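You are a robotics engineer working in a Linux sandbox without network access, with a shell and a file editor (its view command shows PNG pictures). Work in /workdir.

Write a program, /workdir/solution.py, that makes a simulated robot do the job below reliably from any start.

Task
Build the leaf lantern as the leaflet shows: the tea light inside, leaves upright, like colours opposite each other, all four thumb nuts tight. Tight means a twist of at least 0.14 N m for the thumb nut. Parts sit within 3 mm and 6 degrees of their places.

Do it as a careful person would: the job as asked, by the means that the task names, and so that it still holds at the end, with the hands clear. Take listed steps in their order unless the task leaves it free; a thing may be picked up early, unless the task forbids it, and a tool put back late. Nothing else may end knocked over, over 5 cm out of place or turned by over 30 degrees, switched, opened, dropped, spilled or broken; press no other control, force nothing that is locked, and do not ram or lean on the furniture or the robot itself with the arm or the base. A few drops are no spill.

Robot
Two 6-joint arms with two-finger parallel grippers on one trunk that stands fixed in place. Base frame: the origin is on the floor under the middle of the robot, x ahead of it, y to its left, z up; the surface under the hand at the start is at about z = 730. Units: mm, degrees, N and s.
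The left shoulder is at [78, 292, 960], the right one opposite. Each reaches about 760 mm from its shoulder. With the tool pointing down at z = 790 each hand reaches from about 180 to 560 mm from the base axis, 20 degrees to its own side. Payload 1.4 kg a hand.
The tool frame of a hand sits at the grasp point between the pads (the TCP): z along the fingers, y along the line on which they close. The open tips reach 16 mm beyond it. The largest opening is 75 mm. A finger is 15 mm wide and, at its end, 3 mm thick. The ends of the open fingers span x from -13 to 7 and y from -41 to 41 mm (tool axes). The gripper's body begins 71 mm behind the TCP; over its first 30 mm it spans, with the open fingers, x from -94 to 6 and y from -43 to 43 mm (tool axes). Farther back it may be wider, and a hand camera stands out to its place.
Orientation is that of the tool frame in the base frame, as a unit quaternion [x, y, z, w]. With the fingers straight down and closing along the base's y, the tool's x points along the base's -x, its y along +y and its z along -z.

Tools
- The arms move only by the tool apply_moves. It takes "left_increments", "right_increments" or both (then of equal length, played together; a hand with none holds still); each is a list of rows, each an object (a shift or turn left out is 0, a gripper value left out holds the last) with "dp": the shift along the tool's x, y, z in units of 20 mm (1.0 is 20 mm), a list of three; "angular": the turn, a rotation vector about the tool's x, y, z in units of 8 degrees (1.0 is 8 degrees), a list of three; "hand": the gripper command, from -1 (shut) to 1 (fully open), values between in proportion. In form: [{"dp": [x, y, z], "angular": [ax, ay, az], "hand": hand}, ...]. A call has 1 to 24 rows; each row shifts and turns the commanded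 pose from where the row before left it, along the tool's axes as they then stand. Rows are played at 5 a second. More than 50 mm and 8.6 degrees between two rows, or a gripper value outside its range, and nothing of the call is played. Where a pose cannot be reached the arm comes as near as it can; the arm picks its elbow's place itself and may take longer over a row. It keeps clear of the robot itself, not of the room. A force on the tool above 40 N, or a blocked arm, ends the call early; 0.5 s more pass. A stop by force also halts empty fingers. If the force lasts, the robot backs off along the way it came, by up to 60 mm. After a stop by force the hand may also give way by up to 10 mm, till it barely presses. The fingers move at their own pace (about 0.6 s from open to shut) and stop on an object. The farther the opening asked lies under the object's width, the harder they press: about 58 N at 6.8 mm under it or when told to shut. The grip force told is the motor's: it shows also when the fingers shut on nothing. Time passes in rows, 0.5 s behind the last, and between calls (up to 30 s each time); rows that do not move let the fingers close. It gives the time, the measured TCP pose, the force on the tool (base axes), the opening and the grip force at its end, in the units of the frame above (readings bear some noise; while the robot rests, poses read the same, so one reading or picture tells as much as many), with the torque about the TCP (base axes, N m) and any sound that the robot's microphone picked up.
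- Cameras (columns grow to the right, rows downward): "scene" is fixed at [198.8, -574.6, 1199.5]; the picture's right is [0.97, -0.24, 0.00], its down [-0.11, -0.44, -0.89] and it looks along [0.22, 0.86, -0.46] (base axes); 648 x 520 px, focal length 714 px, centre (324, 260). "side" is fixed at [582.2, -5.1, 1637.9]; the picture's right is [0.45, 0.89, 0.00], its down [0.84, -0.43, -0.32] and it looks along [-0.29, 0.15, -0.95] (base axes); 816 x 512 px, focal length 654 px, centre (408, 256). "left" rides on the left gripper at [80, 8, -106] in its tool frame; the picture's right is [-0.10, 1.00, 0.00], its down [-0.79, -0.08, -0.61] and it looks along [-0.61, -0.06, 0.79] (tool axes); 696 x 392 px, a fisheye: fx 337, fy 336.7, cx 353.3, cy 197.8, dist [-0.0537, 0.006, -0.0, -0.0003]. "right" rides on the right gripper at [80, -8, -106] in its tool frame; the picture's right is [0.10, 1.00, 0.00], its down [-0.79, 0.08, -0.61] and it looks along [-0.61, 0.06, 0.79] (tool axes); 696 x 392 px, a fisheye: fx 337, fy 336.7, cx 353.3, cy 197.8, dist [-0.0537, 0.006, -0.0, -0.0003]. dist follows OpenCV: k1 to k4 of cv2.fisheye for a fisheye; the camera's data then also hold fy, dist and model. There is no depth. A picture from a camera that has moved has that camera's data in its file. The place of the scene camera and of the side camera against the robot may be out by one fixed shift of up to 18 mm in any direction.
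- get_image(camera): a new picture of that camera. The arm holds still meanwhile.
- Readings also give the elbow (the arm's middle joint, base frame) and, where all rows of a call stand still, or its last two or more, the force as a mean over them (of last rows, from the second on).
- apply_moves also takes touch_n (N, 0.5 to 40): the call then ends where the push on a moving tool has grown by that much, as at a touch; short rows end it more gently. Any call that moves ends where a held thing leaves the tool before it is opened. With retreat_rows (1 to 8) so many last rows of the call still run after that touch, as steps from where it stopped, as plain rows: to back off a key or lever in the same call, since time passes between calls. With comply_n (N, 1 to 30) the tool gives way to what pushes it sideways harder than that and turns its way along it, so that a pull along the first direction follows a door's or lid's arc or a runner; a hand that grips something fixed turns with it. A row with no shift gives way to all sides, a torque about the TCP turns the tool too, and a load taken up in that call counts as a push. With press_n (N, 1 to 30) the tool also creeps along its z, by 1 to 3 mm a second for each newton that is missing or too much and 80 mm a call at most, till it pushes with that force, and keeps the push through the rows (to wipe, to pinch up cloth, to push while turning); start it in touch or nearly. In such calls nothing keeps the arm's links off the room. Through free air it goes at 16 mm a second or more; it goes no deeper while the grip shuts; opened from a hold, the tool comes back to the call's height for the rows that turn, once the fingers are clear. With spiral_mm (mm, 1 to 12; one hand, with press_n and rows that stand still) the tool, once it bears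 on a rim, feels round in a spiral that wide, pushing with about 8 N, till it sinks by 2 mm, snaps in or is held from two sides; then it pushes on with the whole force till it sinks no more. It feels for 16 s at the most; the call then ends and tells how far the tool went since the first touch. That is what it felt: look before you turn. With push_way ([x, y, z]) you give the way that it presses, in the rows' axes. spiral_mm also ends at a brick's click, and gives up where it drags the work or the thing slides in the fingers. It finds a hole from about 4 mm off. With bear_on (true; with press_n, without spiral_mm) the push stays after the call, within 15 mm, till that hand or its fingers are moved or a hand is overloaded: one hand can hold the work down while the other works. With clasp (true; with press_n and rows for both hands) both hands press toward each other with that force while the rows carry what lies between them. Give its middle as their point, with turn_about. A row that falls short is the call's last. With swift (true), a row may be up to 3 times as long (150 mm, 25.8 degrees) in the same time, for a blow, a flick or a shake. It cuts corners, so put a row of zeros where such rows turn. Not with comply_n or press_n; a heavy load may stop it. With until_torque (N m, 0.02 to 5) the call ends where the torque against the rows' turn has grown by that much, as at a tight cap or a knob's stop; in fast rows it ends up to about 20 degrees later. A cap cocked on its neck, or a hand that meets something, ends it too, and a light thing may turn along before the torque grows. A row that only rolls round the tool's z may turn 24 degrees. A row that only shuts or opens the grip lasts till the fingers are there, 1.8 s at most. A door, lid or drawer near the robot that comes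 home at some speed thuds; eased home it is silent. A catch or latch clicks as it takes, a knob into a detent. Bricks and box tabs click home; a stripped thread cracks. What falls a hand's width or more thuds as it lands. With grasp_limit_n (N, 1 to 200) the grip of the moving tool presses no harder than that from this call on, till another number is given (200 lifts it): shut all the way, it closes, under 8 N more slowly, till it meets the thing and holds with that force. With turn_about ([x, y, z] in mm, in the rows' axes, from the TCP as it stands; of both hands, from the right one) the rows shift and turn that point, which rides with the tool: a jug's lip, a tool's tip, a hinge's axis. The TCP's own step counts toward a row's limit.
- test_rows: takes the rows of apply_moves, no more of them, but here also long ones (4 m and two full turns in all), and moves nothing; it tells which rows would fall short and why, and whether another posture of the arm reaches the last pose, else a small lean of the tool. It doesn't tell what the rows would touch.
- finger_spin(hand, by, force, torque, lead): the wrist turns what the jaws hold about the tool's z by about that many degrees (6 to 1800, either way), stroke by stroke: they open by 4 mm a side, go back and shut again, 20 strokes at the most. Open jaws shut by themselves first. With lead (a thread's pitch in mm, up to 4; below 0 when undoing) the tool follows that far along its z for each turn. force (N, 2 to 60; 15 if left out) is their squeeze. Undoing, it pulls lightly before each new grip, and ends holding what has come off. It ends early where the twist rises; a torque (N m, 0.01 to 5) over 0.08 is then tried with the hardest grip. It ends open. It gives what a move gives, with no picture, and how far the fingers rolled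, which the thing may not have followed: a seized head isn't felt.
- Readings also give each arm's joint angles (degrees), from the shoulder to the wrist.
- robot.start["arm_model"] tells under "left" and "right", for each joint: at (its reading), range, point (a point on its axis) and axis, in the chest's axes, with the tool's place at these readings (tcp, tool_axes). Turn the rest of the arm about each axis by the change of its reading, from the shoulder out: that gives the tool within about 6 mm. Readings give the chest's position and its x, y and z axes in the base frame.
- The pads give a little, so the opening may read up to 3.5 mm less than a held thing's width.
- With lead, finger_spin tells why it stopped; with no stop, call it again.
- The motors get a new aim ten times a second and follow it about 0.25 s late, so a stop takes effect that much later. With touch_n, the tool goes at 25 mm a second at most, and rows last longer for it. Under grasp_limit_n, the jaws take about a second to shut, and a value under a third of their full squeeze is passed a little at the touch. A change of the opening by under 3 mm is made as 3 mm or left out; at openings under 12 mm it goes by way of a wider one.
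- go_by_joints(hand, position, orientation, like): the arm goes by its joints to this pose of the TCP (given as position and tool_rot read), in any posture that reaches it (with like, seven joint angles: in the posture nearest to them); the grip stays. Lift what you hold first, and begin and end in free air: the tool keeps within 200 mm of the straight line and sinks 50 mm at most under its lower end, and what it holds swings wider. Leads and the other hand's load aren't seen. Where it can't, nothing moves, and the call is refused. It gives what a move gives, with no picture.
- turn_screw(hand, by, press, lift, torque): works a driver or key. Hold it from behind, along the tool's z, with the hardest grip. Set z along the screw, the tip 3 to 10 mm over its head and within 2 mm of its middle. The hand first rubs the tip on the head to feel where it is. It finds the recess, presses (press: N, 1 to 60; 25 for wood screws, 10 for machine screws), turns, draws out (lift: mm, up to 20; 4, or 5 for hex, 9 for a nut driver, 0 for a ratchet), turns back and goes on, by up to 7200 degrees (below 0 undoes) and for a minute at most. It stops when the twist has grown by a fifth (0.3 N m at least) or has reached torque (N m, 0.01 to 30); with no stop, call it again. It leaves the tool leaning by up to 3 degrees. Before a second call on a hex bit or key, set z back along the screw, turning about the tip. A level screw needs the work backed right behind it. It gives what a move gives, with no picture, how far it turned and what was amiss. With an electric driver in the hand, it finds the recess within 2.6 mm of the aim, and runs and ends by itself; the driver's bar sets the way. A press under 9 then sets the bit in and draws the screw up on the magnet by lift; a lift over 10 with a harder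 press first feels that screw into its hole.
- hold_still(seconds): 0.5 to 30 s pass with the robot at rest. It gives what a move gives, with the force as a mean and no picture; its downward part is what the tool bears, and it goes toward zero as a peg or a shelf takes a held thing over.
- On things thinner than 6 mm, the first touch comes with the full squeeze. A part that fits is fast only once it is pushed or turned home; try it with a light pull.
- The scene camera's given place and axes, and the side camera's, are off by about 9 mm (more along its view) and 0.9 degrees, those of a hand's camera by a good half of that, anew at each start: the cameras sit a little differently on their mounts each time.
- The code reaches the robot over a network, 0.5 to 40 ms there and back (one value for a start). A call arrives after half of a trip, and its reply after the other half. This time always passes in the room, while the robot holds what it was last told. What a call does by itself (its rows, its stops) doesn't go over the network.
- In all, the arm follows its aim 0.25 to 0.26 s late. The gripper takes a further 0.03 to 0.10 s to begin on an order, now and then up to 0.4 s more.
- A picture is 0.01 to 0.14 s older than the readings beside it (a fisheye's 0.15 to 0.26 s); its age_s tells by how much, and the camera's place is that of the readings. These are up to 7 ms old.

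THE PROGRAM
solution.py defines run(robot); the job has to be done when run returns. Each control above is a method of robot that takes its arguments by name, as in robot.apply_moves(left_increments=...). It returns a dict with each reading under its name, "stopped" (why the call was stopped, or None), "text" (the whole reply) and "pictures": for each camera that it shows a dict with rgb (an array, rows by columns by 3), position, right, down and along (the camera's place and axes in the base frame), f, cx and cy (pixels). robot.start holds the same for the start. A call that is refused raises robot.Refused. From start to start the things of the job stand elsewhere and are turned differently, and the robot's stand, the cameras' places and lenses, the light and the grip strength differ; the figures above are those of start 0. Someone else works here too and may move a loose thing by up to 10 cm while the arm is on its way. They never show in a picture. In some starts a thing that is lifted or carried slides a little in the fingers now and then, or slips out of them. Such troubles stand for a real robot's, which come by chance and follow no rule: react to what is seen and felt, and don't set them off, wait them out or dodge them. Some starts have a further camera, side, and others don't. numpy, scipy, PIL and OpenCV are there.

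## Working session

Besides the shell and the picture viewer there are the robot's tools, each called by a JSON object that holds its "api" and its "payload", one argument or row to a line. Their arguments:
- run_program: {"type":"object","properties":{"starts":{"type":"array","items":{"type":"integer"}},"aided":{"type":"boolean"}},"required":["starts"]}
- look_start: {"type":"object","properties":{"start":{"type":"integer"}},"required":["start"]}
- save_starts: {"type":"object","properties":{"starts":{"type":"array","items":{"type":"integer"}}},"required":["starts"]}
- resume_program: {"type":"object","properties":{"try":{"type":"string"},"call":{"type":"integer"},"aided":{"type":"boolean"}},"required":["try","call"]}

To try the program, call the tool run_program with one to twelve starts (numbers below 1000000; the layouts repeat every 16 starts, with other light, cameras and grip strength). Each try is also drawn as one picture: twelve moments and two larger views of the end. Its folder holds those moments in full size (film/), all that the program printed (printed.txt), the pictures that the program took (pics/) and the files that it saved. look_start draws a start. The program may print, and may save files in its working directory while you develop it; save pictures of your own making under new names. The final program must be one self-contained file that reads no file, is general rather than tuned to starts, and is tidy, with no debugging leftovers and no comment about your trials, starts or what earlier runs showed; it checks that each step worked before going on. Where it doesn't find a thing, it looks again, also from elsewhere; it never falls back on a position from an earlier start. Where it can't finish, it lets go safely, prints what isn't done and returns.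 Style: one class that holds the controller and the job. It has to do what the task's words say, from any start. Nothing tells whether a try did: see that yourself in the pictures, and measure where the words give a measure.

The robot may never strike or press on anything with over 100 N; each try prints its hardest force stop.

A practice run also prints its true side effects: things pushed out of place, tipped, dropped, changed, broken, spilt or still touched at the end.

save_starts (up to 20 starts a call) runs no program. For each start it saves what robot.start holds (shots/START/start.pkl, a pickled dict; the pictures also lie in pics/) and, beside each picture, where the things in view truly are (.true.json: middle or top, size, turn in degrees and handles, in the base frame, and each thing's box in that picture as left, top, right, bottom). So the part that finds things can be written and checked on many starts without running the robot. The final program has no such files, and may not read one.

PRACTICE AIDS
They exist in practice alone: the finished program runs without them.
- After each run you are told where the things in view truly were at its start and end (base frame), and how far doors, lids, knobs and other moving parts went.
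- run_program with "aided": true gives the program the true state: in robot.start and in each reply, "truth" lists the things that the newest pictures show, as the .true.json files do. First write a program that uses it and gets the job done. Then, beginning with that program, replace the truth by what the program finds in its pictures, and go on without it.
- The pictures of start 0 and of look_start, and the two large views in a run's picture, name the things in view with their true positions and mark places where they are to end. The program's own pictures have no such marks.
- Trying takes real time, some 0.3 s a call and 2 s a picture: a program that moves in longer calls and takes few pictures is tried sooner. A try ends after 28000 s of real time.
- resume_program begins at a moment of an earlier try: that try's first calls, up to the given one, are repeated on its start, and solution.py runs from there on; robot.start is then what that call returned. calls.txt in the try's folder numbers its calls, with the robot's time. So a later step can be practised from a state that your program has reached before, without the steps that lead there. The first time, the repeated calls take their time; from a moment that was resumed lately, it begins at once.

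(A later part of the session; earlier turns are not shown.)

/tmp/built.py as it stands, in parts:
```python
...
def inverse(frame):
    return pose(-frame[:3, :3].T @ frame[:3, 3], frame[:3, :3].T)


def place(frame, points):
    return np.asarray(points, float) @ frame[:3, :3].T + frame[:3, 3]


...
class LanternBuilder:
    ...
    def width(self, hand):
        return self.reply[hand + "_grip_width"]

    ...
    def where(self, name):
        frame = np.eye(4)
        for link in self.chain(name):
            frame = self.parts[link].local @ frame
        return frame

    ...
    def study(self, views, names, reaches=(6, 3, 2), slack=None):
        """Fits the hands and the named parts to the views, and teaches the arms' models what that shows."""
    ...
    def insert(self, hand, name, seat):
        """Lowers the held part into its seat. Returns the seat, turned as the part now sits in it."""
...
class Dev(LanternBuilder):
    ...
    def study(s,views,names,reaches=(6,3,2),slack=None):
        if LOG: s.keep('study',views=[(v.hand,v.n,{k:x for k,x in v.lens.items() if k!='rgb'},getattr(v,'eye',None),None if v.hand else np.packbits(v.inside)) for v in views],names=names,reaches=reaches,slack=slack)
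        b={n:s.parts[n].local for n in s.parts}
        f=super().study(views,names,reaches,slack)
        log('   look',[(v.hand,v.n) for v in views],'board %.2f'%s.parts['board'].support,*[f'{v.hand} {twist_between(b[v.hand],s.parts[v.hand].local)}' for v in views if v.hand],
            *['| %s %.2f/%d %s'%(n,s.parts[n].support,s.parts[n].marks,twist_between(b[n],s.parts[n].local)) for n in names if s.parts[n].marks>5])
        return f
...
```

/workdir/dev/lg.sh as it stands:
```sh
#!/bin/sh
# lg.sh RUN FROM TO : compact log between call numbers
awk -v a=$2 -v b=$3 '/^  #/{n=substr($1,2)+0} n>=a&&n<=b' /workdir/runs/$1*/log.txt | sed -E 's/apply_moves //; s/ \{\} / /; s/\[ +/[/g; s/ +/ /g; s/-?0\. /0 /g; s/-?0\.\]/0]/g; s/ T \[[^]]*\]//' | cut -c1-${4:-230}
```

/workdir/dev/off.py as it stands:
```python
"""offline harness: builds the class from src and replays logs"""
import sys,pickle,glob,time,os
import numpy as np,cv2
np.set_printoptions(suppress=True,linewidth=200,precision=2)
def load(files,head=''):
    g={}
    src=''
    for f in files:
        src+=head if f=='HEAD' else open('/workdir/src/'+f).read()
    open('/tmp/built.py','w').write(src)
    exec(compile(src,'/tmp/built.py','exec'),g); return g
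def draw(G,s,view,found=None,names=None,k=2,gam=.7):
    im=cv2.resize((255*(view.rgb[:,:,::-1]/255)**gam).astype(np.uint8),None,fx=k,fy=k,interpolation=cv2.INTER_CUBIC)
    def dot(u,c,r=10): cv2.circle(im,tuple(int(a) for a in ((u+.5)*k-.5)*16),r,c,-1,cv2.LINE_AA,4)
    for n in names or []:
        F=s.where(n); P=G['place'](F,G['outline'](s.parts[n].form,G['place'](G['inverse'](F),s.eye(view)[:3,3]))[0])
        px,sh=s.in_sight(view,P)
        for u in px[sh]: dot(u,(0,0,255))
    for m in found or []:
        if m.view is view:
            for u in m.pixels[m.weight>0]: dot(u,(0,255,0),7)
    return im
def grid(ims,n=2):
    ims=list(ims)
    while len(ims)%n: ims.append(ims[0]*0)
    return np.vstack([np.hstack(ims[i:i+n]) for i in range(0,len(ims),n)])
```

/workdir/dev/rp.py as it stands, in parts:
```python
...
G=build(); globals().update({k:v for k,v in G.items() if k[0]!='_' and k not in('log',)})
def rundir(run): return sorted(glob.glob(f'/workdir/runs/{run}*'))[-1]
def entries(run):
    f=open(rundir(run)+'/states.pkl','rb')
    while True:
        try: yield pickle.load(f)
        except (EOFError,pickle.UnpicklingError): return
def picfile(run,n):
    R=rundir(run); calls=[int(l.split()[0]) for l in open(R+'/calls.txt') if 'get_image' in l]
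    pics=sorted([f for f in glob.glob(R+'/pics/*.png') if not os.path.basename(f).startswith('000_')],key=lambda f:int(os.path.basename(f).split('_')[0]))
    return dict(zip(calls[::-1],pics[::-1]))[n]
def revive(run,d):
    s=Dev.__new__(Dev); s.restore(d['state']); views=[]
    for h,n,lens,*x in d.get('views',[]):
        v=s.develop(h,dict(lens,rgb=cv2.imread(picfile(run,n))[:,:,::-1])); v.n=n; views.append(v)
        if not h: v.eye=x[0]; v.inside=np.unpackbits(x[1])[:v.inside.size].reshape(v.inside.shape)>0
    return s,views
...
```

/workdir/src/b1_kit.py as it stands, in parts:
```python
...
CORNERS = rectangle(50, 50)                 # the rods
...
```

```bash
cd /workdir; sh dev/lg.sh 020_start6 32 34 700 | grep -v '^<< plan ' | head -30; echo ------; sh dev/lg.sh 020_start1 100 140 330 | grep -v '^<< plan ' | head -90
```

```text
 #32 right 12 t 53.2 w 75.1 F [0.5, -0.6, 0.3] 
<< locate roof True 2.4s
<< locate dome True 1.3s
<< locate light True 2.1s
<< locate nut0 True 1.6s
<< locate nut1 True 2.3s
<< locate nut2 True 2.2s
<< locate nut3 True 1.9s
 look [(None, 4), (None, 6), (None, 8), (None, 10), (None, 12), (None, 14), (None, 16), (None, 19), (None, 21), (None, 23), (None, 25), (None, 27), (None, 29), (None, 31)] board 0.98 | base 0.93/3271 [0.06 0 0.03 0 0 -0.04] | post0 0.89/362 [0.04 0.01 0 -0.03 -0.02 -0.33] | post1 0.88/308 [0.01 -0.04 0 -0.01 -0.01 -0.08] | post2 0.88/219 [-0.09 -0.02 0.01 -0.03 0.05 -0.02] | post3 0.93/188 [-0.1 -0.01 0.01 -0.01 0.01 -0.11] | pane0 0.96/321 [0.4 0.05 0 0.16 0 -0.11] | pane1 0.95/491 [0.2 -0.01 -0.01 0.16 -0.01 -0.05] | pane2 0.97/547 [0.1 -0.21 -0.02 0.03 -0.01 -0.04] | pane3 0.98/534 [0.09 -0.2 -0.02 0.02 -0.01 0.07]
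missing [] red {'pane0', 'pane3'} left <[-58.63 440.99 230.91] z[-0.05 0 -1. ] yaw -177>; right <[-62.14 -395.44 230.74] z[0.02 -0.03 -1. ] yaw -179>; board <[0 0 0] z[0 0 1.] yaw 0>; room <[0 0 0] z[0 0 1.] yaw 0>; platform <[-357.63 23.27 -739. ] z[0 0 1.] yaw 4>; base <[55.06 0 1.03] z[0 0 1.] yaw -0>; post0 <[-49.96 150.01 0 ] z[0 0 1.] yaw -0>; pane0 <[-5.05 -234.6 0 ] z[-0.03 0 1. ] yaw 90>; post1 <[-49.99 204.96 0 ] z[0 0 1.] yaw -0>; pane1 <[40.01 -234.8 -0.01] z[-0.03 0 1. ] yaw 90>; post2 <[-50.09 259.98 0.01] z[0 0 1.] yaw -0>; pane2 <[85.22 -234.9 -0.02] z[-0.03 0 1. ] yaw 90>; post3 <[-50.1 314.99 0.01] z[0 0 1.] yaw -0>; pane3 <[130.2 -234.91 -0.01] z[-0.03 0 1. ] yaw 90>; roof
== MARK 32 survey t=53
<< choose_site <[55.06 0 1.03] z[0 0 1.] yaw -0> 32.8s
>> clear_site
== MARK 32 clear t=53
== MARK 32 bring t=53
>> install [light] seat<[0 0 12.] z[0 0 1.] yaw 0>
>> fetch [light] seat<[0 0 12.] z[0 0 1.] yaw 0>
>> set_aside light seat<[0 0 12.] z[0 0 1.] yaw 0>
<< plan_aside light [{cost=8.86 name=light hand=left grip=<[2.47 -2.47 22.61] z[-0.35 0.35 -0.87] yaw 135> goal=<[-110.23 83.83 22.61] z[-0.35 0.35 -0.87] yaw 135>} seat<[-112.7 86.3 0 ] z[0 0 1.] yaw 0>] 6.0s
>> pick left light <[2.47 -2.47 22.61] z[-0.35 0.35 -0.87] yaw 135>
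>> travel left <[-157.01 63.65 67.76] z[-0.34 0.35 -0.87] yaw 135> 52
 #33 left 21 t 87.6 w 52.2 F [0.7, -1.2, 0.8] {'left hand out of reach, approached as far as the arm can': "row 19 (row 19: the arm would meet the robot's body; short by 3.0 mm and 0.0 degrees)"}
!! TROUBLE 33 the left hand did not get there: out of reach
>> recover
>> back_off left
>> back_off right
>> install [light] seat<[0 0 12.] z[0 0 1.] yaw 0>
>> fetch [light] seat<[0 0 12.] z[0 0 1.] yaw 0>
>> set_aside light seat<[0 0 12.] z[0 0 1.] yaw 0>
<< plan_aside light [{cost=8.86 name=light hand=left grip=<[2.47 -2.47 22.61] z[-0.35 0.35 -0.87] yaw 135> goal=<[-110.23 83.83 22.61] z[-0.35 0.35 -0.87] yaw 135>} seat<[-112.7 86.3 0 ] z[0 0 1.] yaw 0>] 5.4s
------
 #100 right 3 t 133.1 w 34.6 F [-2.2, -1.2, 2.3] 
>> line_up right light seat<[0 0 12.] z[0 0 1.] yaw 15> [0.65 0.47 6. ] 0.70
 #101 right 2 t 134.0 w 34.6 F [-4.4, -2.0, 7.3] 
 #102 right 2 t 134.9 w 34.6 F [-2.5, -0.7, 10.0] 
 #103 right 2 t 135.8 w 34.6 F [-3.6, -2.1, 11.8] 
 #104 right 2 t 136.7 w 34.6 F [-2.2, -1.5, 13.3] 
 look [('right', 105), ('left', 106)] board 0.98 right [0.82 -2.1 0.63 0.17 0.13 0.11] left [-0.1 -0.3 0.01 0.03 0 0.02] | light 0.94/76 [-0.29 -0.06 0.17 -0.06 -0.11 0.02] | base 0.47/457 [1.31 0.36 0 0 0 0.57]
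<< regain base True 0.8s
 look [('right', 105), ('left', 106)] board 0.98 right [-0.07 -0.2 0.12 -0.05 -0.03 0.02] left [0.25 0.24 -0.03 -0.03 0.01 -0.01] | light 0.92/76 [0.08 0.01 -0.05 -0.06 -0.04 0.03] | base 0.61/468 [0.15 0.06 0 0 0 -0.15]
 #107 right 2 t 138.9 w 34.6 F [-4.1, -3.0, 14.5] 
 #108 right 2 t 139.9 w 34.6 F [-3.1, -3.0, 15.0] 
 #109 right 2 t 140.8 w 34.6 F [-1.8, -1.7, 14.4] 
 #110 right 2 t 141.7 w 34.6 F [-3.1, -2.3, 16.5] 
 look [('right', 111), ('left', 112)] board 0.93 right [-1. -0.48 -0.4 -0.05 -0.18 0.1 ] left [0.2 0.01 -0.03 0 0.01 -0.01] | light 0.92/76 [0.09 0.04 -0.11 -0.01 -0.06 0.01] | base 0.63/459 [1.57 0.26 0 0 0 0.3 ]
 #113 right 2 t 142.8 w 34.6 F [-3.0, -3.3, 16.3] 
 #114 right 2 t 143.7 w 34.6 F [-3.7, -2.0, 17.4] 
 #115 right 2 t 144.6 w 34.6 F [-3.5, -2.0, 16.4] 
 look [('right', 116), ('left', 117)] board 0.80 right [-0.84 -0.8 -0.04 0 -0.14 0.1 ] left [0.17 -0.05 -0.1 0 0 0 ] | light 0.91/77 [-0.07 -0.01 0.05 0.01 0.14 -0.01] | base 0.61/462 [1.52 -0.08 0 0 0 0.06]
 #118 right 2 t 145.6 w 34.6 F [-3.6, -3.4, 17.7] 
 #119 right 2 t 146.6 w 34.6 F [-2.7, -0.3, 17.5] 
 #120 right 2 t 147.5 w 34.6 F [-5.2, -2.7, 17.4] 
 #121 right 2 t 148.4 w 34.6 F [-3.2, -1.1, 18.8] 
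 look [('right', 122), ('left', 123)] board 0.79 right [-0.54 0.29 0 -0.02 -0.11 -0.01] left [0.15 -0.12 -0.09 0 -0.01 0 ] | light 0.93/76 [-0.06 -0.01 0.05 0.04 0.01 -0.02] | base 0.64/459 [0.53 0.55 0 0 0 -0.21]
<< offset light [0.2 0.51 6.4 0.26 -0.13 0.44] 0.0s
 #124 right 4 t 149.8 w 34.6 F [-6.4, -4.4, 22.6] 
 look [('right', 125), ('left', 126)] board 0.63 right [-0.79 -0.86 0.12 -0.01 -0.09 0.12] left [0.07 -0.24 -0.07 0.03 -0.02 0.02] | light 0.92/33 [0.85 0.08 -0.2 0.03 -1.87 0.01] | base 0.56/451 [1.11 -0.47 0 0 0 -0.1 ]
<< regain base False 0.8s
 look [('right', 125), ('left', 126)] board 0.64 right [-0.29 -0.15 0.09 -0.03 -0.05 0.06] left [-0.01 -0.02 0.01 -0.01 -0.01 0 ] | light 0.92/34 [0.33 0.05 -0.17 0.01 -0.27 0 ] | base 0.52/453 [0.39 0.03 0 0 0 -0.31]
<< offset light [1.54 0.5 1.52 0.09 -2.37 1.24] 0.0s
>> let_go right light seat<[0 0 12.] z[0 0 1.] yaw 15>
 #127 right 1 t 151.9 w 43.4 F [2.5, 1.9, 5.2] stopped in row 1 (right hand): the force on the tool passed its limit at 40 N (the readings are from after the stop); the commanded pose is now the measured one {'stops so far': '1, the hardest at 40 N'}
!! TROUBLE 127 the right hand did not get there: stopped in row 1 (right hand): the force on the tool passed its limit at 40 N (the readings are from after the stop); the commanded pose is now the measured one
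>> recover
>> back_off left
>> back_off right
 #128 right 3 t 153.1 w 43.4 F [-0.9, -0.2, 0.4] {'stops so far': '1, the hardest at 40 N'}
>> install [light] seat<[0 0 12.] z[0 0 1.] yaw 0>
>> fetch [light] seat<[0 0 12.] z[0 0 1.] yaw 0>
<< lookout left <[-67.4 139.75 197.61] z[0.35 -0.35 -0.87] yaw 135> 0.1s
>> travel left <[-67.4 139.75 197.61] z[0.35 -0.35 -0.87] yaw 135> 75
 #129 left 2 t 154.3 w 74.9 F [-1.1, 0.8, -0.8] {'stops so far': '1, the hardest at 40 N'}
>> pick right light <[-2.31 -0.62 22.6 ] z[0.33 0.09 -0.94] yaw -165>
>> travel right <[61.44 3.25 111.7 ] z[0.31 0.17 -0.93] yaw -150> 52
 #130 right 14 t 157.9 w 52.5 F [-2.6, -2.2, 0.8] {'stops so far': '1, the hardest at 40 N'}
 look [('right', 131), ('left', 132)] board 0.54 right [3.27 0.72 1.12 0 0.67 -0.06] left [-0.56 -1.18 0.21 0.08 -0.03 0.18] | light 0.37/99 [-0.87 0.1 0.08 0.33 2.48 -0.13] | base 0.62/557 [-2.28 1.71 0 0 0 1.11]
<< regain light False 0.5s
 look [('right', 131), ('left', 132)] board 0.97 right [0.8 0.44 0.59 0.05 0.15 -0.15] left [-0.02 -0.11 0.02 0.01 0 0.03] | light 0.39/99 [-0.05 0.02 -0.02 0.05 0.35 -0.02] | base 0.60/557 [-0.76 0.05 0 0 0 0.15]
>> lose light is not where it was
!! TROUBLE 132 the tea light is not where it was
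>> recover
>> back_off left
>> back_off right
>> install [light] seat<[0 0 12.] z[0 0 1.] yaw 0>
>> fetch [light] seat<[0 0 12.] z[0 0 1.] yaw 0>
>> search light
>> travel right <[-63.17 4.38 165. ] z[0.21 0 -0.98] yaw 180> 75
>> travel left <[-161.2 446.77 231.44] z[-0.01 0.01 -1. ] yaw 178> polite=False
 #133 left 15 t 162.3 w 74.9 F [0.7, -0.8, 0.1] {'stops so far': '1, the hardest at 40 N'}
 #134 right 8 t 164.5 w 74.9 F [1.3, -0.1, -0.5] {'stops so far': '1, the hardest at 40 N'}
 look [('right', 135)] board 0.96 right [-0.82 -0.77 0.86 -0.01 0.09 0.13] | base 0.61/357 [1.14 -1.25 0 0 0 0.46]
>> travel left <[35.99 122.55 165. ] z[0.04 -0.2 -0.98] yaw 100> 75
>> travel right <[-160.56 -391.86 230.69] z[-0.01 -0.01 -1. ] yaw -178> polite=False
 #136 right 20 t 169.2 w 74.9 F [1.1, -0.4, 0.5] {'stops so far': '1, the hardest at 40 N'}
 #137 left 19 t 173.5 w 74.9 F [-1.1, 1.1, -0.8] {'stops so far': '1, the hardest at 40 N'}
 look [('left', 138)] board 0.99 left [-0.68 -0.51 0.88 0.03 0.15 -0.01] | base 0.60/313 [-1.26 2.5 0 0 0 -2.64]
>> travel right <[35.99 -113.8 165. ] z[0.04 0.2 -0.98] yaw -100> 75
 #139 right 16 t 177.3 w 74.9 F [-2.7, -0.6, -0.6] {'stops so far': '1, the hardest at 40 N'}
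 look [('right', 140)] board 1.00 right [-0.97 1.12 0.47 -0.14 0.24 -0.12] | base 0.93/303 [-0.74 1.65 0 0 0 -0.85]
<< locate light True 0.2s
>> set_aside light seat<[0 0 12.] z[0 0 1.] yaw 0>
!! TROUBLE 140 no hand can take the tea light from where it is
>> recover
>> back_off left
>> back_off right
>> install [light] seat<[0 0 12.] z[0 0 1.] yaw 0>
>> fetch [light] seat<[0 0 12.] z[0 0 1.] yaw 0>
>> set_aside light seat<[0 0 12.] z[0 0 1.] yaw 0>
!! TROUBLE 140 no hand can take the tea light from where it is
>> recover
>> back_off left
>> back_off right
>> install [light] seat<[0 0 12.] z[0 0 1.] yaw 0>
>> fetch [light] seat<[0 0 12.] z[0 0 1.] yaw 0>
>> set_aside light seat<[0 0 12.] z[0 0 1.] yaw 0>
!! TROUBLE 140 no hand can take the tea light from where it is
>> recover
>> back_off left
>> back_off right
>> install [light] seat<[0 0 12.] z[0 0 1.] yaw 0>
>> fetch [light] seat<[0 0 12.] z[0 0 1.] yaw 0>
```

View /workdir/runs/020_start4/film.png

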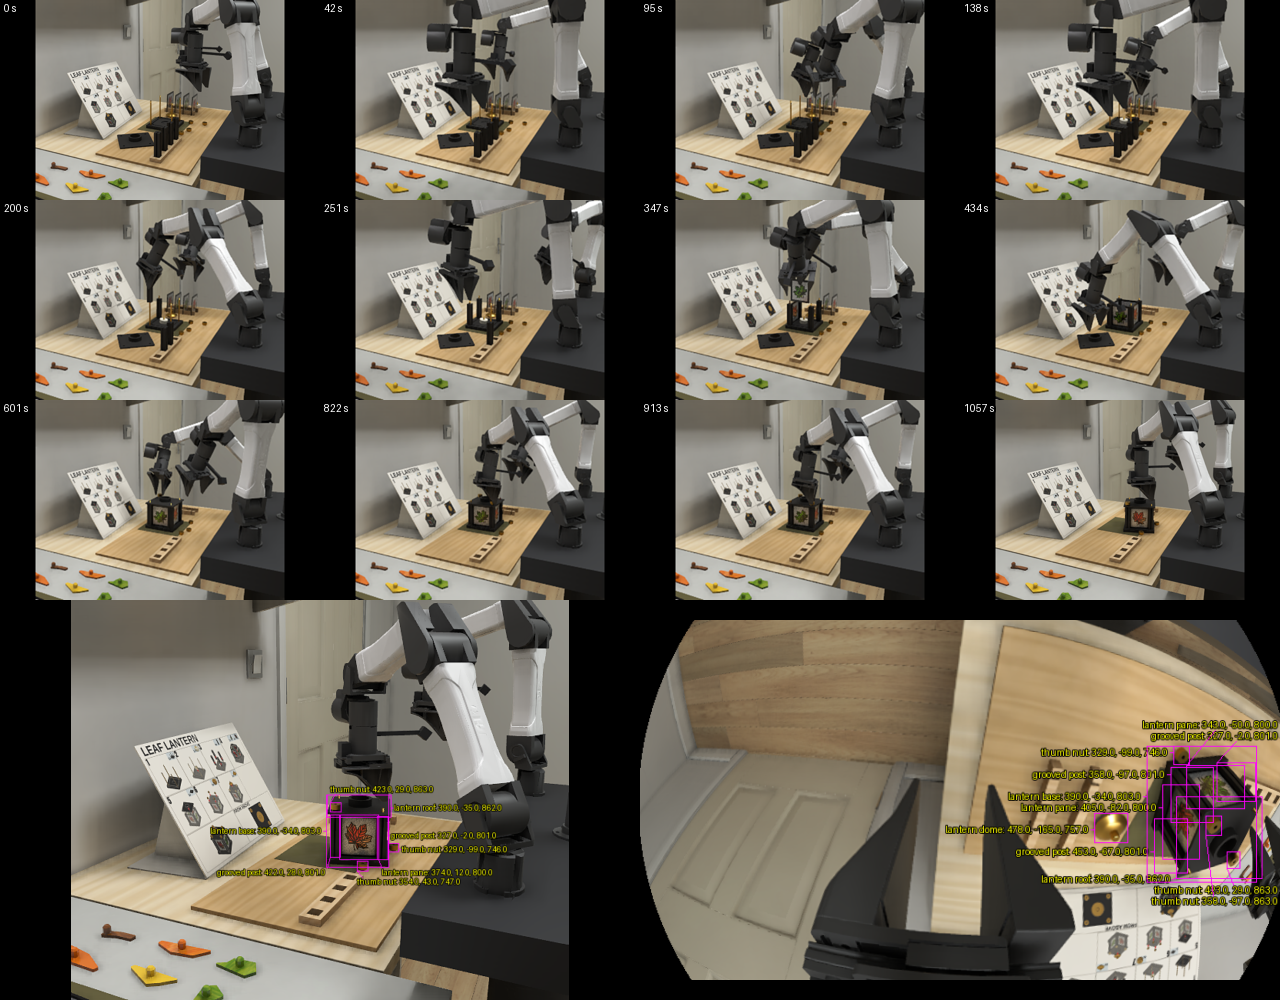

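```bash
cd /workdir; sh dev/lg.sh 020_start1 33 100 250 | grep -v '^<< plan ' | cut -c1-210| head -120; cd dev; python rp.py 020_start1 /workdir/v/a.png 105 106 122 123
```

```text
 #33 left 15 t 83.5 w 74.9 F [1.3, 0.4, 1.3] 
>> pick right light <[-2.39 0 22.6 ] z[0.34 0 -0.94] yaw 180>
>> travel right <[-72.51 -311.92 67.6 ] z[0.34 -0.01 -0.94] yaw 178> 52
 #34 right 9 t 85.9 w 52.1 F [-0.6, -0.5, 0.8] 
 look [('right', 35)] board 0.79 right [-1.13 0.41 -0.8 -0.05 -0.11 -0.01] | light 0.74/69 [1.59 1.54 -0.01 0 0 -0.01] | base 0.97/280 [0.7 1.93 0 0 0 0.18]
 #36 right 2 t 86.9 w 52.1 F [0.2, -0.6, 0.7] 
 look [('right', 37)] board 0.75 right [-0.19 0.35 -0.59 0 0.07 -0.04] | light 0.87/68 [-0.17 0.26 0 0 0 0 ] | base 0.97/270 [0.6 0.42 0 0 0 -0.04]
 #38 right 3 t 88.1 w 52.1 F [0.2, 0.0, 1.1] 
 look [('right', 39)] board 0.68 right [-0.43 1.25 -0.54 -0.07 0 -0.16] | light 0.68/68 [0.13 -0.35 0 0 0 0 ] | base 0.95/238 [0.24 -0.19 0 0 0 0.03]
 #40 right 1 {'grasp_limit_n': 200} t 89.0 w 34.6 F [0.8, -0.1, -0.3] 
 look [('right', 41)] board 0.76 right [-0.19 0.51 -0.26 -0.07 -0.01 -0.03] | light 0.73/51 [0.57 0.69 0 0 0 0 ] | base 0.93/237 [-0.12 0.42 0 0 0 0.05]
 #42 right 5 t 90.6 w 34.6 F [0.6, -0.8, -1.3] 
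 look [('right', 43)] board 0.72 right [1.07 0.15 0.2 0.02 0.24 0.01] | light 0.90/50 [0.03 0.25 0.58 0.25 2.08 -0.07] | base 0.97/280 [-0.3 -0.02 0 0 0 -0.13]
>> insert right light seat<[0 0 12.] z[0 0 1.] yaw 0>
>> travel right <[52.53 1.23 155.5 ] z[0.36 0.09 -0.93] yaw -165>
 #44 right 24 t 96.3 w 34.6 F [-2.8, -1.9, -0.5] 
 #45 right 1 t 97.0 w 34.6 F [0.2, -0.1, -0.3] 
 look [('right', 46), ('left', 47)] board 0.98 right [0.71 -0.75 1.18 0.01 0.15 -0.05] left [0.77 0.84 -0.4 -0.12 0.11 -0.09] | light 0.94/85 [0.3 -0.04 -0.22 0.13 0.1 -0.06] | base 0.92/561 [-0.83 -2.66 0 0 0 
>> line_up right light seat<[0 0 12.] z[0 0 1.] yaw 15> [0 0 6.] 0.70
 #48 right 5 t 98.7 w 34.6 F [-2.5, -2.4, 5.8] 
 #49 right 2 t 99.6 w 34.6 F [-2.1, -1.1, 6.7] 
 #50 right 2 t 100.5 w 34.6 F [-4.2, -0.7, 7.2] 
 #51 right 2 t 101.4 w 34.6 F [-5.6, -2.7, 6.6] 
 look [('right', 52), ('left', 53)] board 0.93 right [-1.82 -0.43 -0.59 -0.16 -0.47 0.11] left [0.21 0.17 -0.24 -0.02 0 -0.02] | light 0.91/76 [0.01 -0.11 0.1 0.13 0.34 -0.07] | base 0.87/488 [0.35 0.76 0 0 0 -
 #54 right 2 t 102.5 w 34.6 F [-1.1, -1.8, 9.2] 
 #55 right 2 t 103.4 w 34.6 F [-2.0, -1.5, 9.8] 
 #56 right 2 t 104.3 w 34.6 F [-0.9, -1.8, 11.8] 
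 #57 right 2 t 105.2 w 34.6 F [-0.6, -2.0, 12.3] 
 look [('right', 58), ('left', 59)] board 0.94 right [-1.93 -1.48 -1.24 -0.07 -0.22 0.24] left [0.03 -0.18 -0.19 0.01 -0.01 0.02] | light 0.90/77 [0.09 0.01 0 0.04 -0.12 -0.01] | base 0.92/483 [0.21 0.01 0 0 0 
 #60 right 2 t 106.3 w 34.6 F [-4.8, -2.4, 14.7] 
 #61 right 2 t 107.2 w 34.6 F [-2.7, -3.6, 16.1] 
 #62 right 2 t 108.1 w 34.6 F [-2.5, -2.3, 17.2] 
 #63 right 2 t 109.0 w 34.6 F [-1.6, -1.3, 16.7] 
 look [('right', 64), ('left', 65)] board 0.92 right [-1.95 -0.74 -1.34 -0.09 -0.24 0.1 ] left [0.24 -0.28 -0.03 0.03 0.03 0.03] | light 0.89/76 [-0.09 -0.03 0.08 0.11 -0.06 -0.04] | base 0.92/483 [0.4 0.3 0 0 
 #66 right 2 t 110.1 w 34.6 F [-2.1, -3.4, 19.9] 
 #67 right 2 t 111.0 w 34.6 F [-3.3, -3.4, 21.5] 
 #68 right 2 t 111.9 w 34.6 F [-2.5, -3.9, 20.0] 
 #69 right 2 t 112.8 w 34.6 F [-2.8, -2.3, 20.6] 
 look [('right', 70), ('left', 71)] board 0.70 right [-1.75 -0.99 0.02 0.05 -0.14 0.17] left [-0.14 -0.63 0 0.05 -0.01 0.06] | light 0.70/76 [0.05 0.01 -0.09 -0.04 0.1 0.01] | base 0.67/469 [0.65 -0.12 0 0 0 0 
<< offset light [2.15 -0.53 6.71 0.12 -0.23 -0.23] 0.0s
 #72 right 4 t 114.3 w 34.6 F [-5.0, -4.0, 23.8] 
 look [('right', 73), ('left', 74)] board 0.60 right [-0.81 -0.81 -0.51 0.03 -0.04 0.08] left [-0.09 -0.35 0.1 0.04 0 0.03] | light 0.65/38 [-0.06 -0.01 0.03 0.01 0.05 -0.01] | base 0.52/451 [0.06 -0.04 0 0 0 0
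<< regain base False 0.9s
 look [('right', 73), ('left', 74)] board 0.62 right [-0.3 -0.17 0.08 0 -0.02 0.03] left [-0.01 -0.06 0.03 0 0 0.01] | light 0.64/40 [-0.02 0 0.01 0.02 0.01 -0.01] | base 0.51/451 [-0.39 -0.03 0 0 0 -0.05]
<< offset light [11.29 2.05 2.48 0.68 -1.8 -0.52] 0.0s
 #75 right 3 t 116.7 w 34.6 F [-3.0, -0.7, 3.5] 
>> line_up right light seat<[0 0 12.] z[0 0 1.] yaw 15> [0 0 6.] 0.70
 #76 right 2 t 117.6 w 34.6 F [-1.3, 0.4, 6.3] 
 #77 right 2 t 118.5 w 34.6 F [-1.0, -1.7, 11.7] 
 #78 right 2 t 119.5 w 34.6 F [-3.4, -1.2, 11.2] 
 #79 right 2 t 120.4 w 34.6 F [-2.5, -1.6, 14.9] 
 look [('right', 80), ('left', 81)] board 0.98 right [0.92 0.19 -0.17 0.03 0.13 -0.05] left [-0.08 -0.16 -0.06 0.01 0 -0.02] | light 0.96/77 [-0.1 -0.01 0.12 -0.06 -0.12 0.02] | base 0.67/468 [1.01 1.91 0 0 0 0
 #82 right 2 t 121.4 w 34.6 F [-5.6, -3.2, 15.2] 
 #83 right 2 t 122.3 w 34.6 F [-2.3, -2.2, 16.0] 
 #84 right 2 t 123.3 w 34.6 F [-4.1, -3.5, 14.9] 
 #85 right 2 t 124.2 w 34.6 F [-3.0, -1.1, 17.4] 
 look [('right', 86), ('left', 87)] board 0.95 right [-0.99 -1.23 -0.43 0.03 -0.07 0.17] left [0.29 0.02 -0.05 -0.01 0.02 0 ] | light 0.93/76 [0.18 -0.02 -0.12 0 0.01 0 ] | base 0.70/467 [1.13 1.08 0.01 0 0 -0.
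 #88 right 2 t 125.2 w 34.6 F [-4.0, -2.4, 16.2] 
 #89 right 2 t 126.1 w 34.6 F [-2.7, -4.3, 19.4] 
 #90 right 2 t 127.1 w 34.6 F [-2.3, -1.2, 18.4] 
 #91 right 2 t 128.0 w 34.6 F [-3.1, -1.4, 19.9] 
 look [('right', 92), ('left', 93)] board 0.68 right [-1.37 -0.61 -0.54 0.01 -0.22 0.07] left [0.19 -0.17 0 0.01 0.01 0.02] | light 0.92/76 [0.12 0.03 -0.08 0.05 -0.19 -0.01] | base 0.76/463 [0.54 0.32 0 0 0 -0
 #94 right 2 t 129.0 w 34.6 F [-3.9, -2.3, 19.0] 
 look [('right', 95), ('left', 96)] board 0.93 right [-0.41 0.21 -0.6 -0.07 -0.19 -0.01] left [0.17 0.05 -0.08 0 0 0 ] | light 0.95/76 [-0.05 0 -0.01 -0.06 0.17 0.02] | base 0.79/469 [0.32 0.46 0.01 0 0 -0.15]
<< offset light [0.07 0.25 7.65 0.4 -0.26 0.32] 0.0s
 #97 right 5 t 130.7 w 34.6 F [-4.3, -3.6, 24.0] 
 look [('right', 98), ('left', 99)] board 0.56 right [0.13 -0.28 0.07 0.01 0.02 0 ] left [-0.03 -0.18 -0.04 0.04 0 0.01] | light 0.65/41 [0.11 0 -0.02 -0.05 0.12 0.02] | base 0.46/444 [0.14 -0.22 0 0 0 0.56]
<< regain base False 0.8s
 look [('right', 98), ('left', 99)] board 0.54 right [0.09 -0.16 -0.03 0.02 0.01 0 ] left [0.03 0.06 -0.02 0 0 0 ] | light 0.64/40 [0.07 0.03 -0.05 -0.02 -0.01 0.01] | base 0.47/445 [-0.04 -0.27 0 0 0 0.06]
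<< offset light [6.38 0.73 2.45 0.29 -1.06 -0.52] 0.0s
 #100 right 3 t 133.1 w 34.6 F [-2.2, -1.2, 2.3] 
>> line_up right light seat<[0 0 12.] z[0 0 1.] yaw 15> [0.65 0.47 6. ] 0.70
 #33 left 24 t 85.1 w 34.9 F [2.1, -2.1, -1.0] 
 #34 left 6 t 86.8 w 34.9 F [0.2, 0.8, -0.8] 
 look [('left', 35)] board 0.94 left [0.47 0.73 0.32 -0.13 0.14 0.11] | nut1 0.95/66 [0.77 -0.17 0 0 0 0 ] | base 0.91/187 [0.99 0.2 0 0 0 0.07]
 #36 left 2 t 87.8 w 34.9 F [-1.3, 1.7, -0.5] 
 look [('left', 37)] board 0.84 left [0.09 -0.69 -0.08 0.03 0.02 0.11] | nut1 0.86/66 [0.19 0.01 0 0 0 0 ] | base 0.94/182 [0.22 -0.03 0 0 0 0.02]
 #38 left 3 t 89.0 w 34.9 F [-0.9, 0.8, 0.7] 
 look [('left', 39)] board 0.88 left [0.15 0.08 -0.02 -0.02 0.04 0.01] | nut1 0.95/66 [0.19 -0.05 0 0 0 0 ] | base 0.95/149 [0.26 -0.02 0 0 0 -0.04]
 #40 left 1 {'grasp_limit_n': 200} t 90.0 w 20.9 F [0.0, -1.1, 0.8] 
 look [('left', 41)] board 0.88 left [0.3 0.22 -0.11 0 0.06 -0.05] | nut1 0.78/64 [-0.25 0.03 0 0 0 0 ] | base 0.96/155 [0.11 -0.14 0 0 0 -0.1 ]
 #42 left 5 t 91.6 w 20.9 F [-0.7, 0.2, -2.1] 
 look [('left', 43)] board 0.90 left [0.18 0.27 0.35 0.01 0.09 -0.01] | nut1 0.80/66 [0.05 0.07 0.04 -0.03 -0.1 -0.01] | base 0.91/192 [-0.32 -0.07 0 0 0 0.15]
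>> insert left nut1 seat<[-152.2 126.8 0 ] z[0 0 1.] yaw 0>
>> travel left <[-152.75 127.18 66.33] z[0.15 -0.09 -0.99] yaw 150>
 #44 left 6 t 93.5 w 20.9 F [-0.2, 0.9, -1.1] 
 look [('left', 45)] board 0.77 left [-0.67 -0.29 -0.17 0 -0.13 0.04] | nut1 0.85/66 [0.08 -0.04 -0.08 -0.09 -0.1 0 ] | base 0.81/59 [0.15 0.26 0 0 0 0.09]
>> line_up left nut1 seat<[-152.2 126.8 0 ] z[0 0 1.] yaw 15> [0 0 3.] 2
 #46 left 3 t 94.7 w 20.9 F [-1.0, 0.0, 1.3] 
 look [('left', 47)] board 1.00 left [-0.64 0.02 -0.24 0.02 -0.14 -0.02] | nut1 0.76/66 [0.19 -0.2 -0.16 -0.22 -0.2 0 ] | base 0.87/22 [0.52 -0.04 0 0 0 -0.02]
<< offset nut1 [1.14 -0.67 4.13 -0.71 -0.5 0.16] 0.0s
 #48 left 4 t 96.1 w 20.9 F [-0.1, 0.1, 3.7] 
 look [('left', 49)] board 1.00 left [-0.28 -0.03 -0.28 0.03 -0.07 -0.01] | nut1 0.78/65 [0.03 -0.1 -0.1 -0.07 -0.04 0.01] | base 0.85/19 [-0.02 0.03 0 0 0 0.22]
<< offset nut1 [1.08 -1.03 -1.32 -0.68 -0.53 0.07] 0.0s
>> let_go left nut1 seat<[-152.2 126.8 0 ] z[0 0 1.] yaw 15>
 #50 left 1 t 97.1 w 31.7 F [-0.4, 0.8, 0.7] 
 look [('left', 51)] board 0.95 left [0.22 0.06 -0.11 0 0.09 -0.02] | nut1 0.86/66 [-0.63 0.73 0 0 0 0 ] | base 0.68/30 [0.8 -0.49 0 0 0 0.16]
>> back_off left
 #52 left 4 t 98.5 w 31.7 F [0.8, 0.8, -0.1] 
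>> set_aside nut2
<< plan_aside nut2 [{cost=3.51 name=nut2 hand=right grip=<[-0.61 -1.05 21.06] z[0.09 0.15 -0.98] yaw -120> goal=<[-153.25 -97.81 21.06] z[0.15 0.09 -0.98] yaw -150>} seat<[-152.2 -97.2 0 ] z[0 0 1.] yaw 0>] 2.8
>> pick right nut2 <[-0.61 -1.05 21.06] z[0.09 0.15 -0.98] yaw -120>
>> travel left <[-210.98 454.76 232.28] z[0.08 0.03 -1. ] yaw 179> polite=False
 #53 left 16 t 104.5 w 31.7 F [0.3, 0.3, -0.1] 
>> travel right <[-63.61 35.98 66.05] z[0.09 0.15 -0.98] yaw -120> 35
 #54 right 24 t 109.9 w 34.9 F [-3.5, -1.3, 0.7] 
 #55 right 3 t 111.0 w 34.9 F [-0.5, -1.7, 0.8] 
 look [('right', 56)] board 0.97 right [0.5 -0.37 -0.25 -0.07 0.23 0 ] | nut2 0.97/65 [0.27 -0.44 0 0 0 0 ] | base 0.97/285 [-2.24 0.14 0 0 0 -0.48]
 #57 right 2 t 112.1 w 34.9 F [-1.1, -0.7, -0.1] 
 look [('right', 58)] board 0.97 right [-0.21 0.63 -0.38 -0.02 0.08 -0.09] | nut2 0.95/66 [0.13 0.09 0 0 0 0 ] | base 0.97/256 [0.23 -0.03 0 0 0 -0.02]
 #59 right 3 t 113.3 w 34.9 F [-1.5, -0.1, 0.1] 
 look [('right', 60)] board 0.94 right [0.26 -0.45 -0.4 0 0.04 0.04] | nut2 0.98/66 [-0.07 0.18 0 0 0 0 ] | base 0.98/218 [0.09 0.16 0 0 0 0.06]
 #61 right 1 {'grasp_limit_n': 200} t 114.3 w 19.4 F [-0.2, 0.1, 1.9] 
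 look [('right', 62)] board 0.93 right [0.05 0.07 -0.1 0.01 0 0 ] | nut2 0.89/45 [-0.51 -0.28 0 0 0 0 ] | base 0.99/239 [0 -0.01 0 0 0 0 ]
 #63 right 5 t 115.9 w 19.4 F [1.7, 0.6, -1.0] 
 look [('right', 64)] board 0.99 right [0.28 0.14 0.78 -0.04 0.11 0.01] | nut2 1.00/45 [0.12 0.04 0.28 0.77 -0.72 0.05] | base 0.96/310 [-0.28 -0.08 0 0 0 0 ]
>> insert right nut2 seat<[-152.2 -97.2 0 ] z[0 0 1.] yaw 0>
>> travel right <[-152.11 -97.1 66.6 ] z[0.14 0.08 -0.99] yaw -150>
 #65 right 7 t 118.0 w 19.4 F [0.1, 0.6, 0.3] 
 look [('right', 66)] board 0.78 right [0.58 0.69 -0.56 0 -0.01 -0.1 ] | nut2 1.00/45 [0.08 0.07 -0.11 0.08 -0.2 0.02] | base 0.92/16 [-0.82 0 0 0 0 0.01]
```

```bash
cd /workdir; sed -i 's#/workdir/runs/\$1\*/log.txt#/workdir/runs/$1/log.txt#' dev/lg.sh; sed -i "s#def rundir(run): return#def rundir(run): return f'/workdir/runs/{run}' if os.path.isdir(f'/workdir/runs/{run}') else#" dev/rp.py; cd dev;  python rp.py 020_start1 /workdir/v/a.png 52 53 70 71
```

```text
(no output)
```

View /workdir/v/a.png

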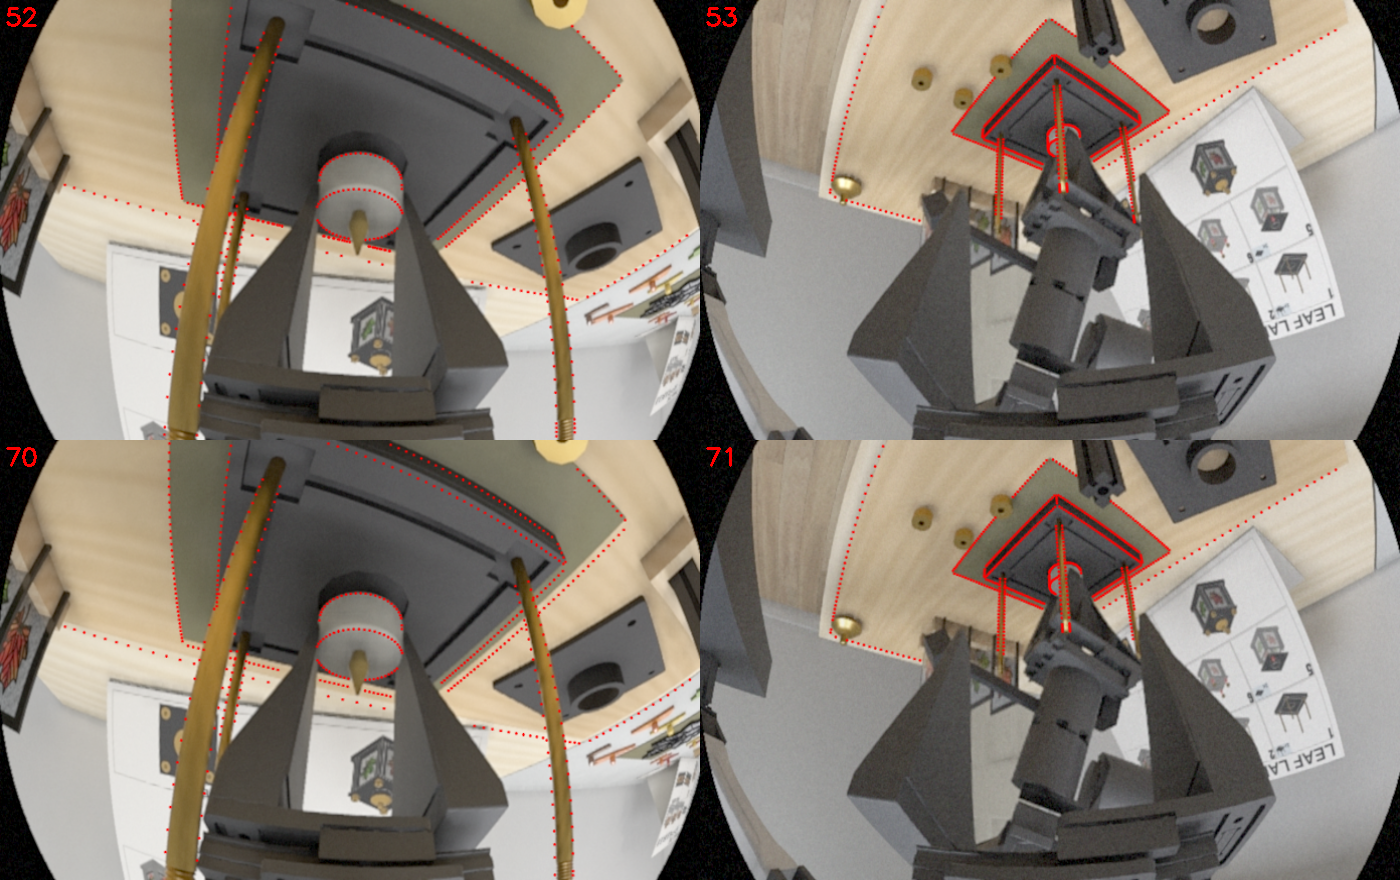

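```bash
cd /workdir/dev; cat > /tmp/t2.py <<'EOF'
import sys; sys.path.insert(0,'/workdir/dev')
from rp import *
run=sys.argv[1]
for d in entries(run):
    if d['tag']=='study' and d['views'][0][1] in [int(a) for a in sys.argv[2:]]:
        s,v=revive(run,d); s.study(v,d['names'],d['reaches'],d['slack']); h=v[0].hand
        T=inverse(s.where(h))@s.where('base')
        print(v[0].n,[place(T,[*c,126]).round(1) for c in CORNERS],'rod dir',-T[:3,2].round(2), 'w',s.width(h))
EOF
python /tmp/t2.py 020_start1 52 58 64 80 86 92; cd ..; python - <<'EOF'
import cv2,glob
import sys; sys.path.insert(0,'/workdir/dev')
from rp import *
ims=[]
for n in (53,47):
    im=cv2.imread(picfile('020_start1',n)); im=(255*(im/255)**.6).astype('uint8')
    ims.append(cv2.resize(im[90:290,260:500],None,fx=3.5,fy=3.5,interpolation=cv2.INTER_CUBIC))
cv2.imwrite('v/a.png',np.hstack(ims))
EOF
```

```text
52 [array([ 23.4, -35. , -98.4]), array([-65.7, -61. , -61.2]), array([-89.7,  35.6, -51.2]), array([ -0.6,  61.5, -88.4])] rod dir [0.39 0.   0.92] w 34.6
58 [array([ 22.5, -35. , -99.4]), array([-66.1, -60.9, -61. ]), array([-90. ,  35.7, -50.9]), array([ -1.3,  61.6, -89.3])] rod dir [0.4  0.   0.92] w 34.6
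64 [array([ 22.3, -35.2, -99.4]), array([-66.4, -60.9, -61. ]), array([-90. ,  35.8, -51. ]), array([ -1.3,  61.4, -89.4])] rod dir [0.4  0.   0.92] w 34.6
80 [array([ 20.6, -35.6, -99. ]), array([-68.3, -61.9, -61.4]), array([-92.8,  34.6, -51.9]), array([ -3.9,  60.9, -89.5])] rod dir [0.39 0.01 0.92] w 34.6
86 [array([ 21.1, -35. , -99.6]), array([-67.6, -62. , -62. ]), array([-92.7,  34.3, -52. ]), array([ -4. ,  61.3, -89.5])] rod dir [0.39 0.01 0.92] w 34.6
92 [array([  20.3,  -35.6, -100.6]), array([-68.3, -62. , -62.5]), array([-92.9,  34.5, -52.7]), array([ -4.3,  60.9, -90.8])] rod dir [0.39 0.01 0.92] w 34.6
```

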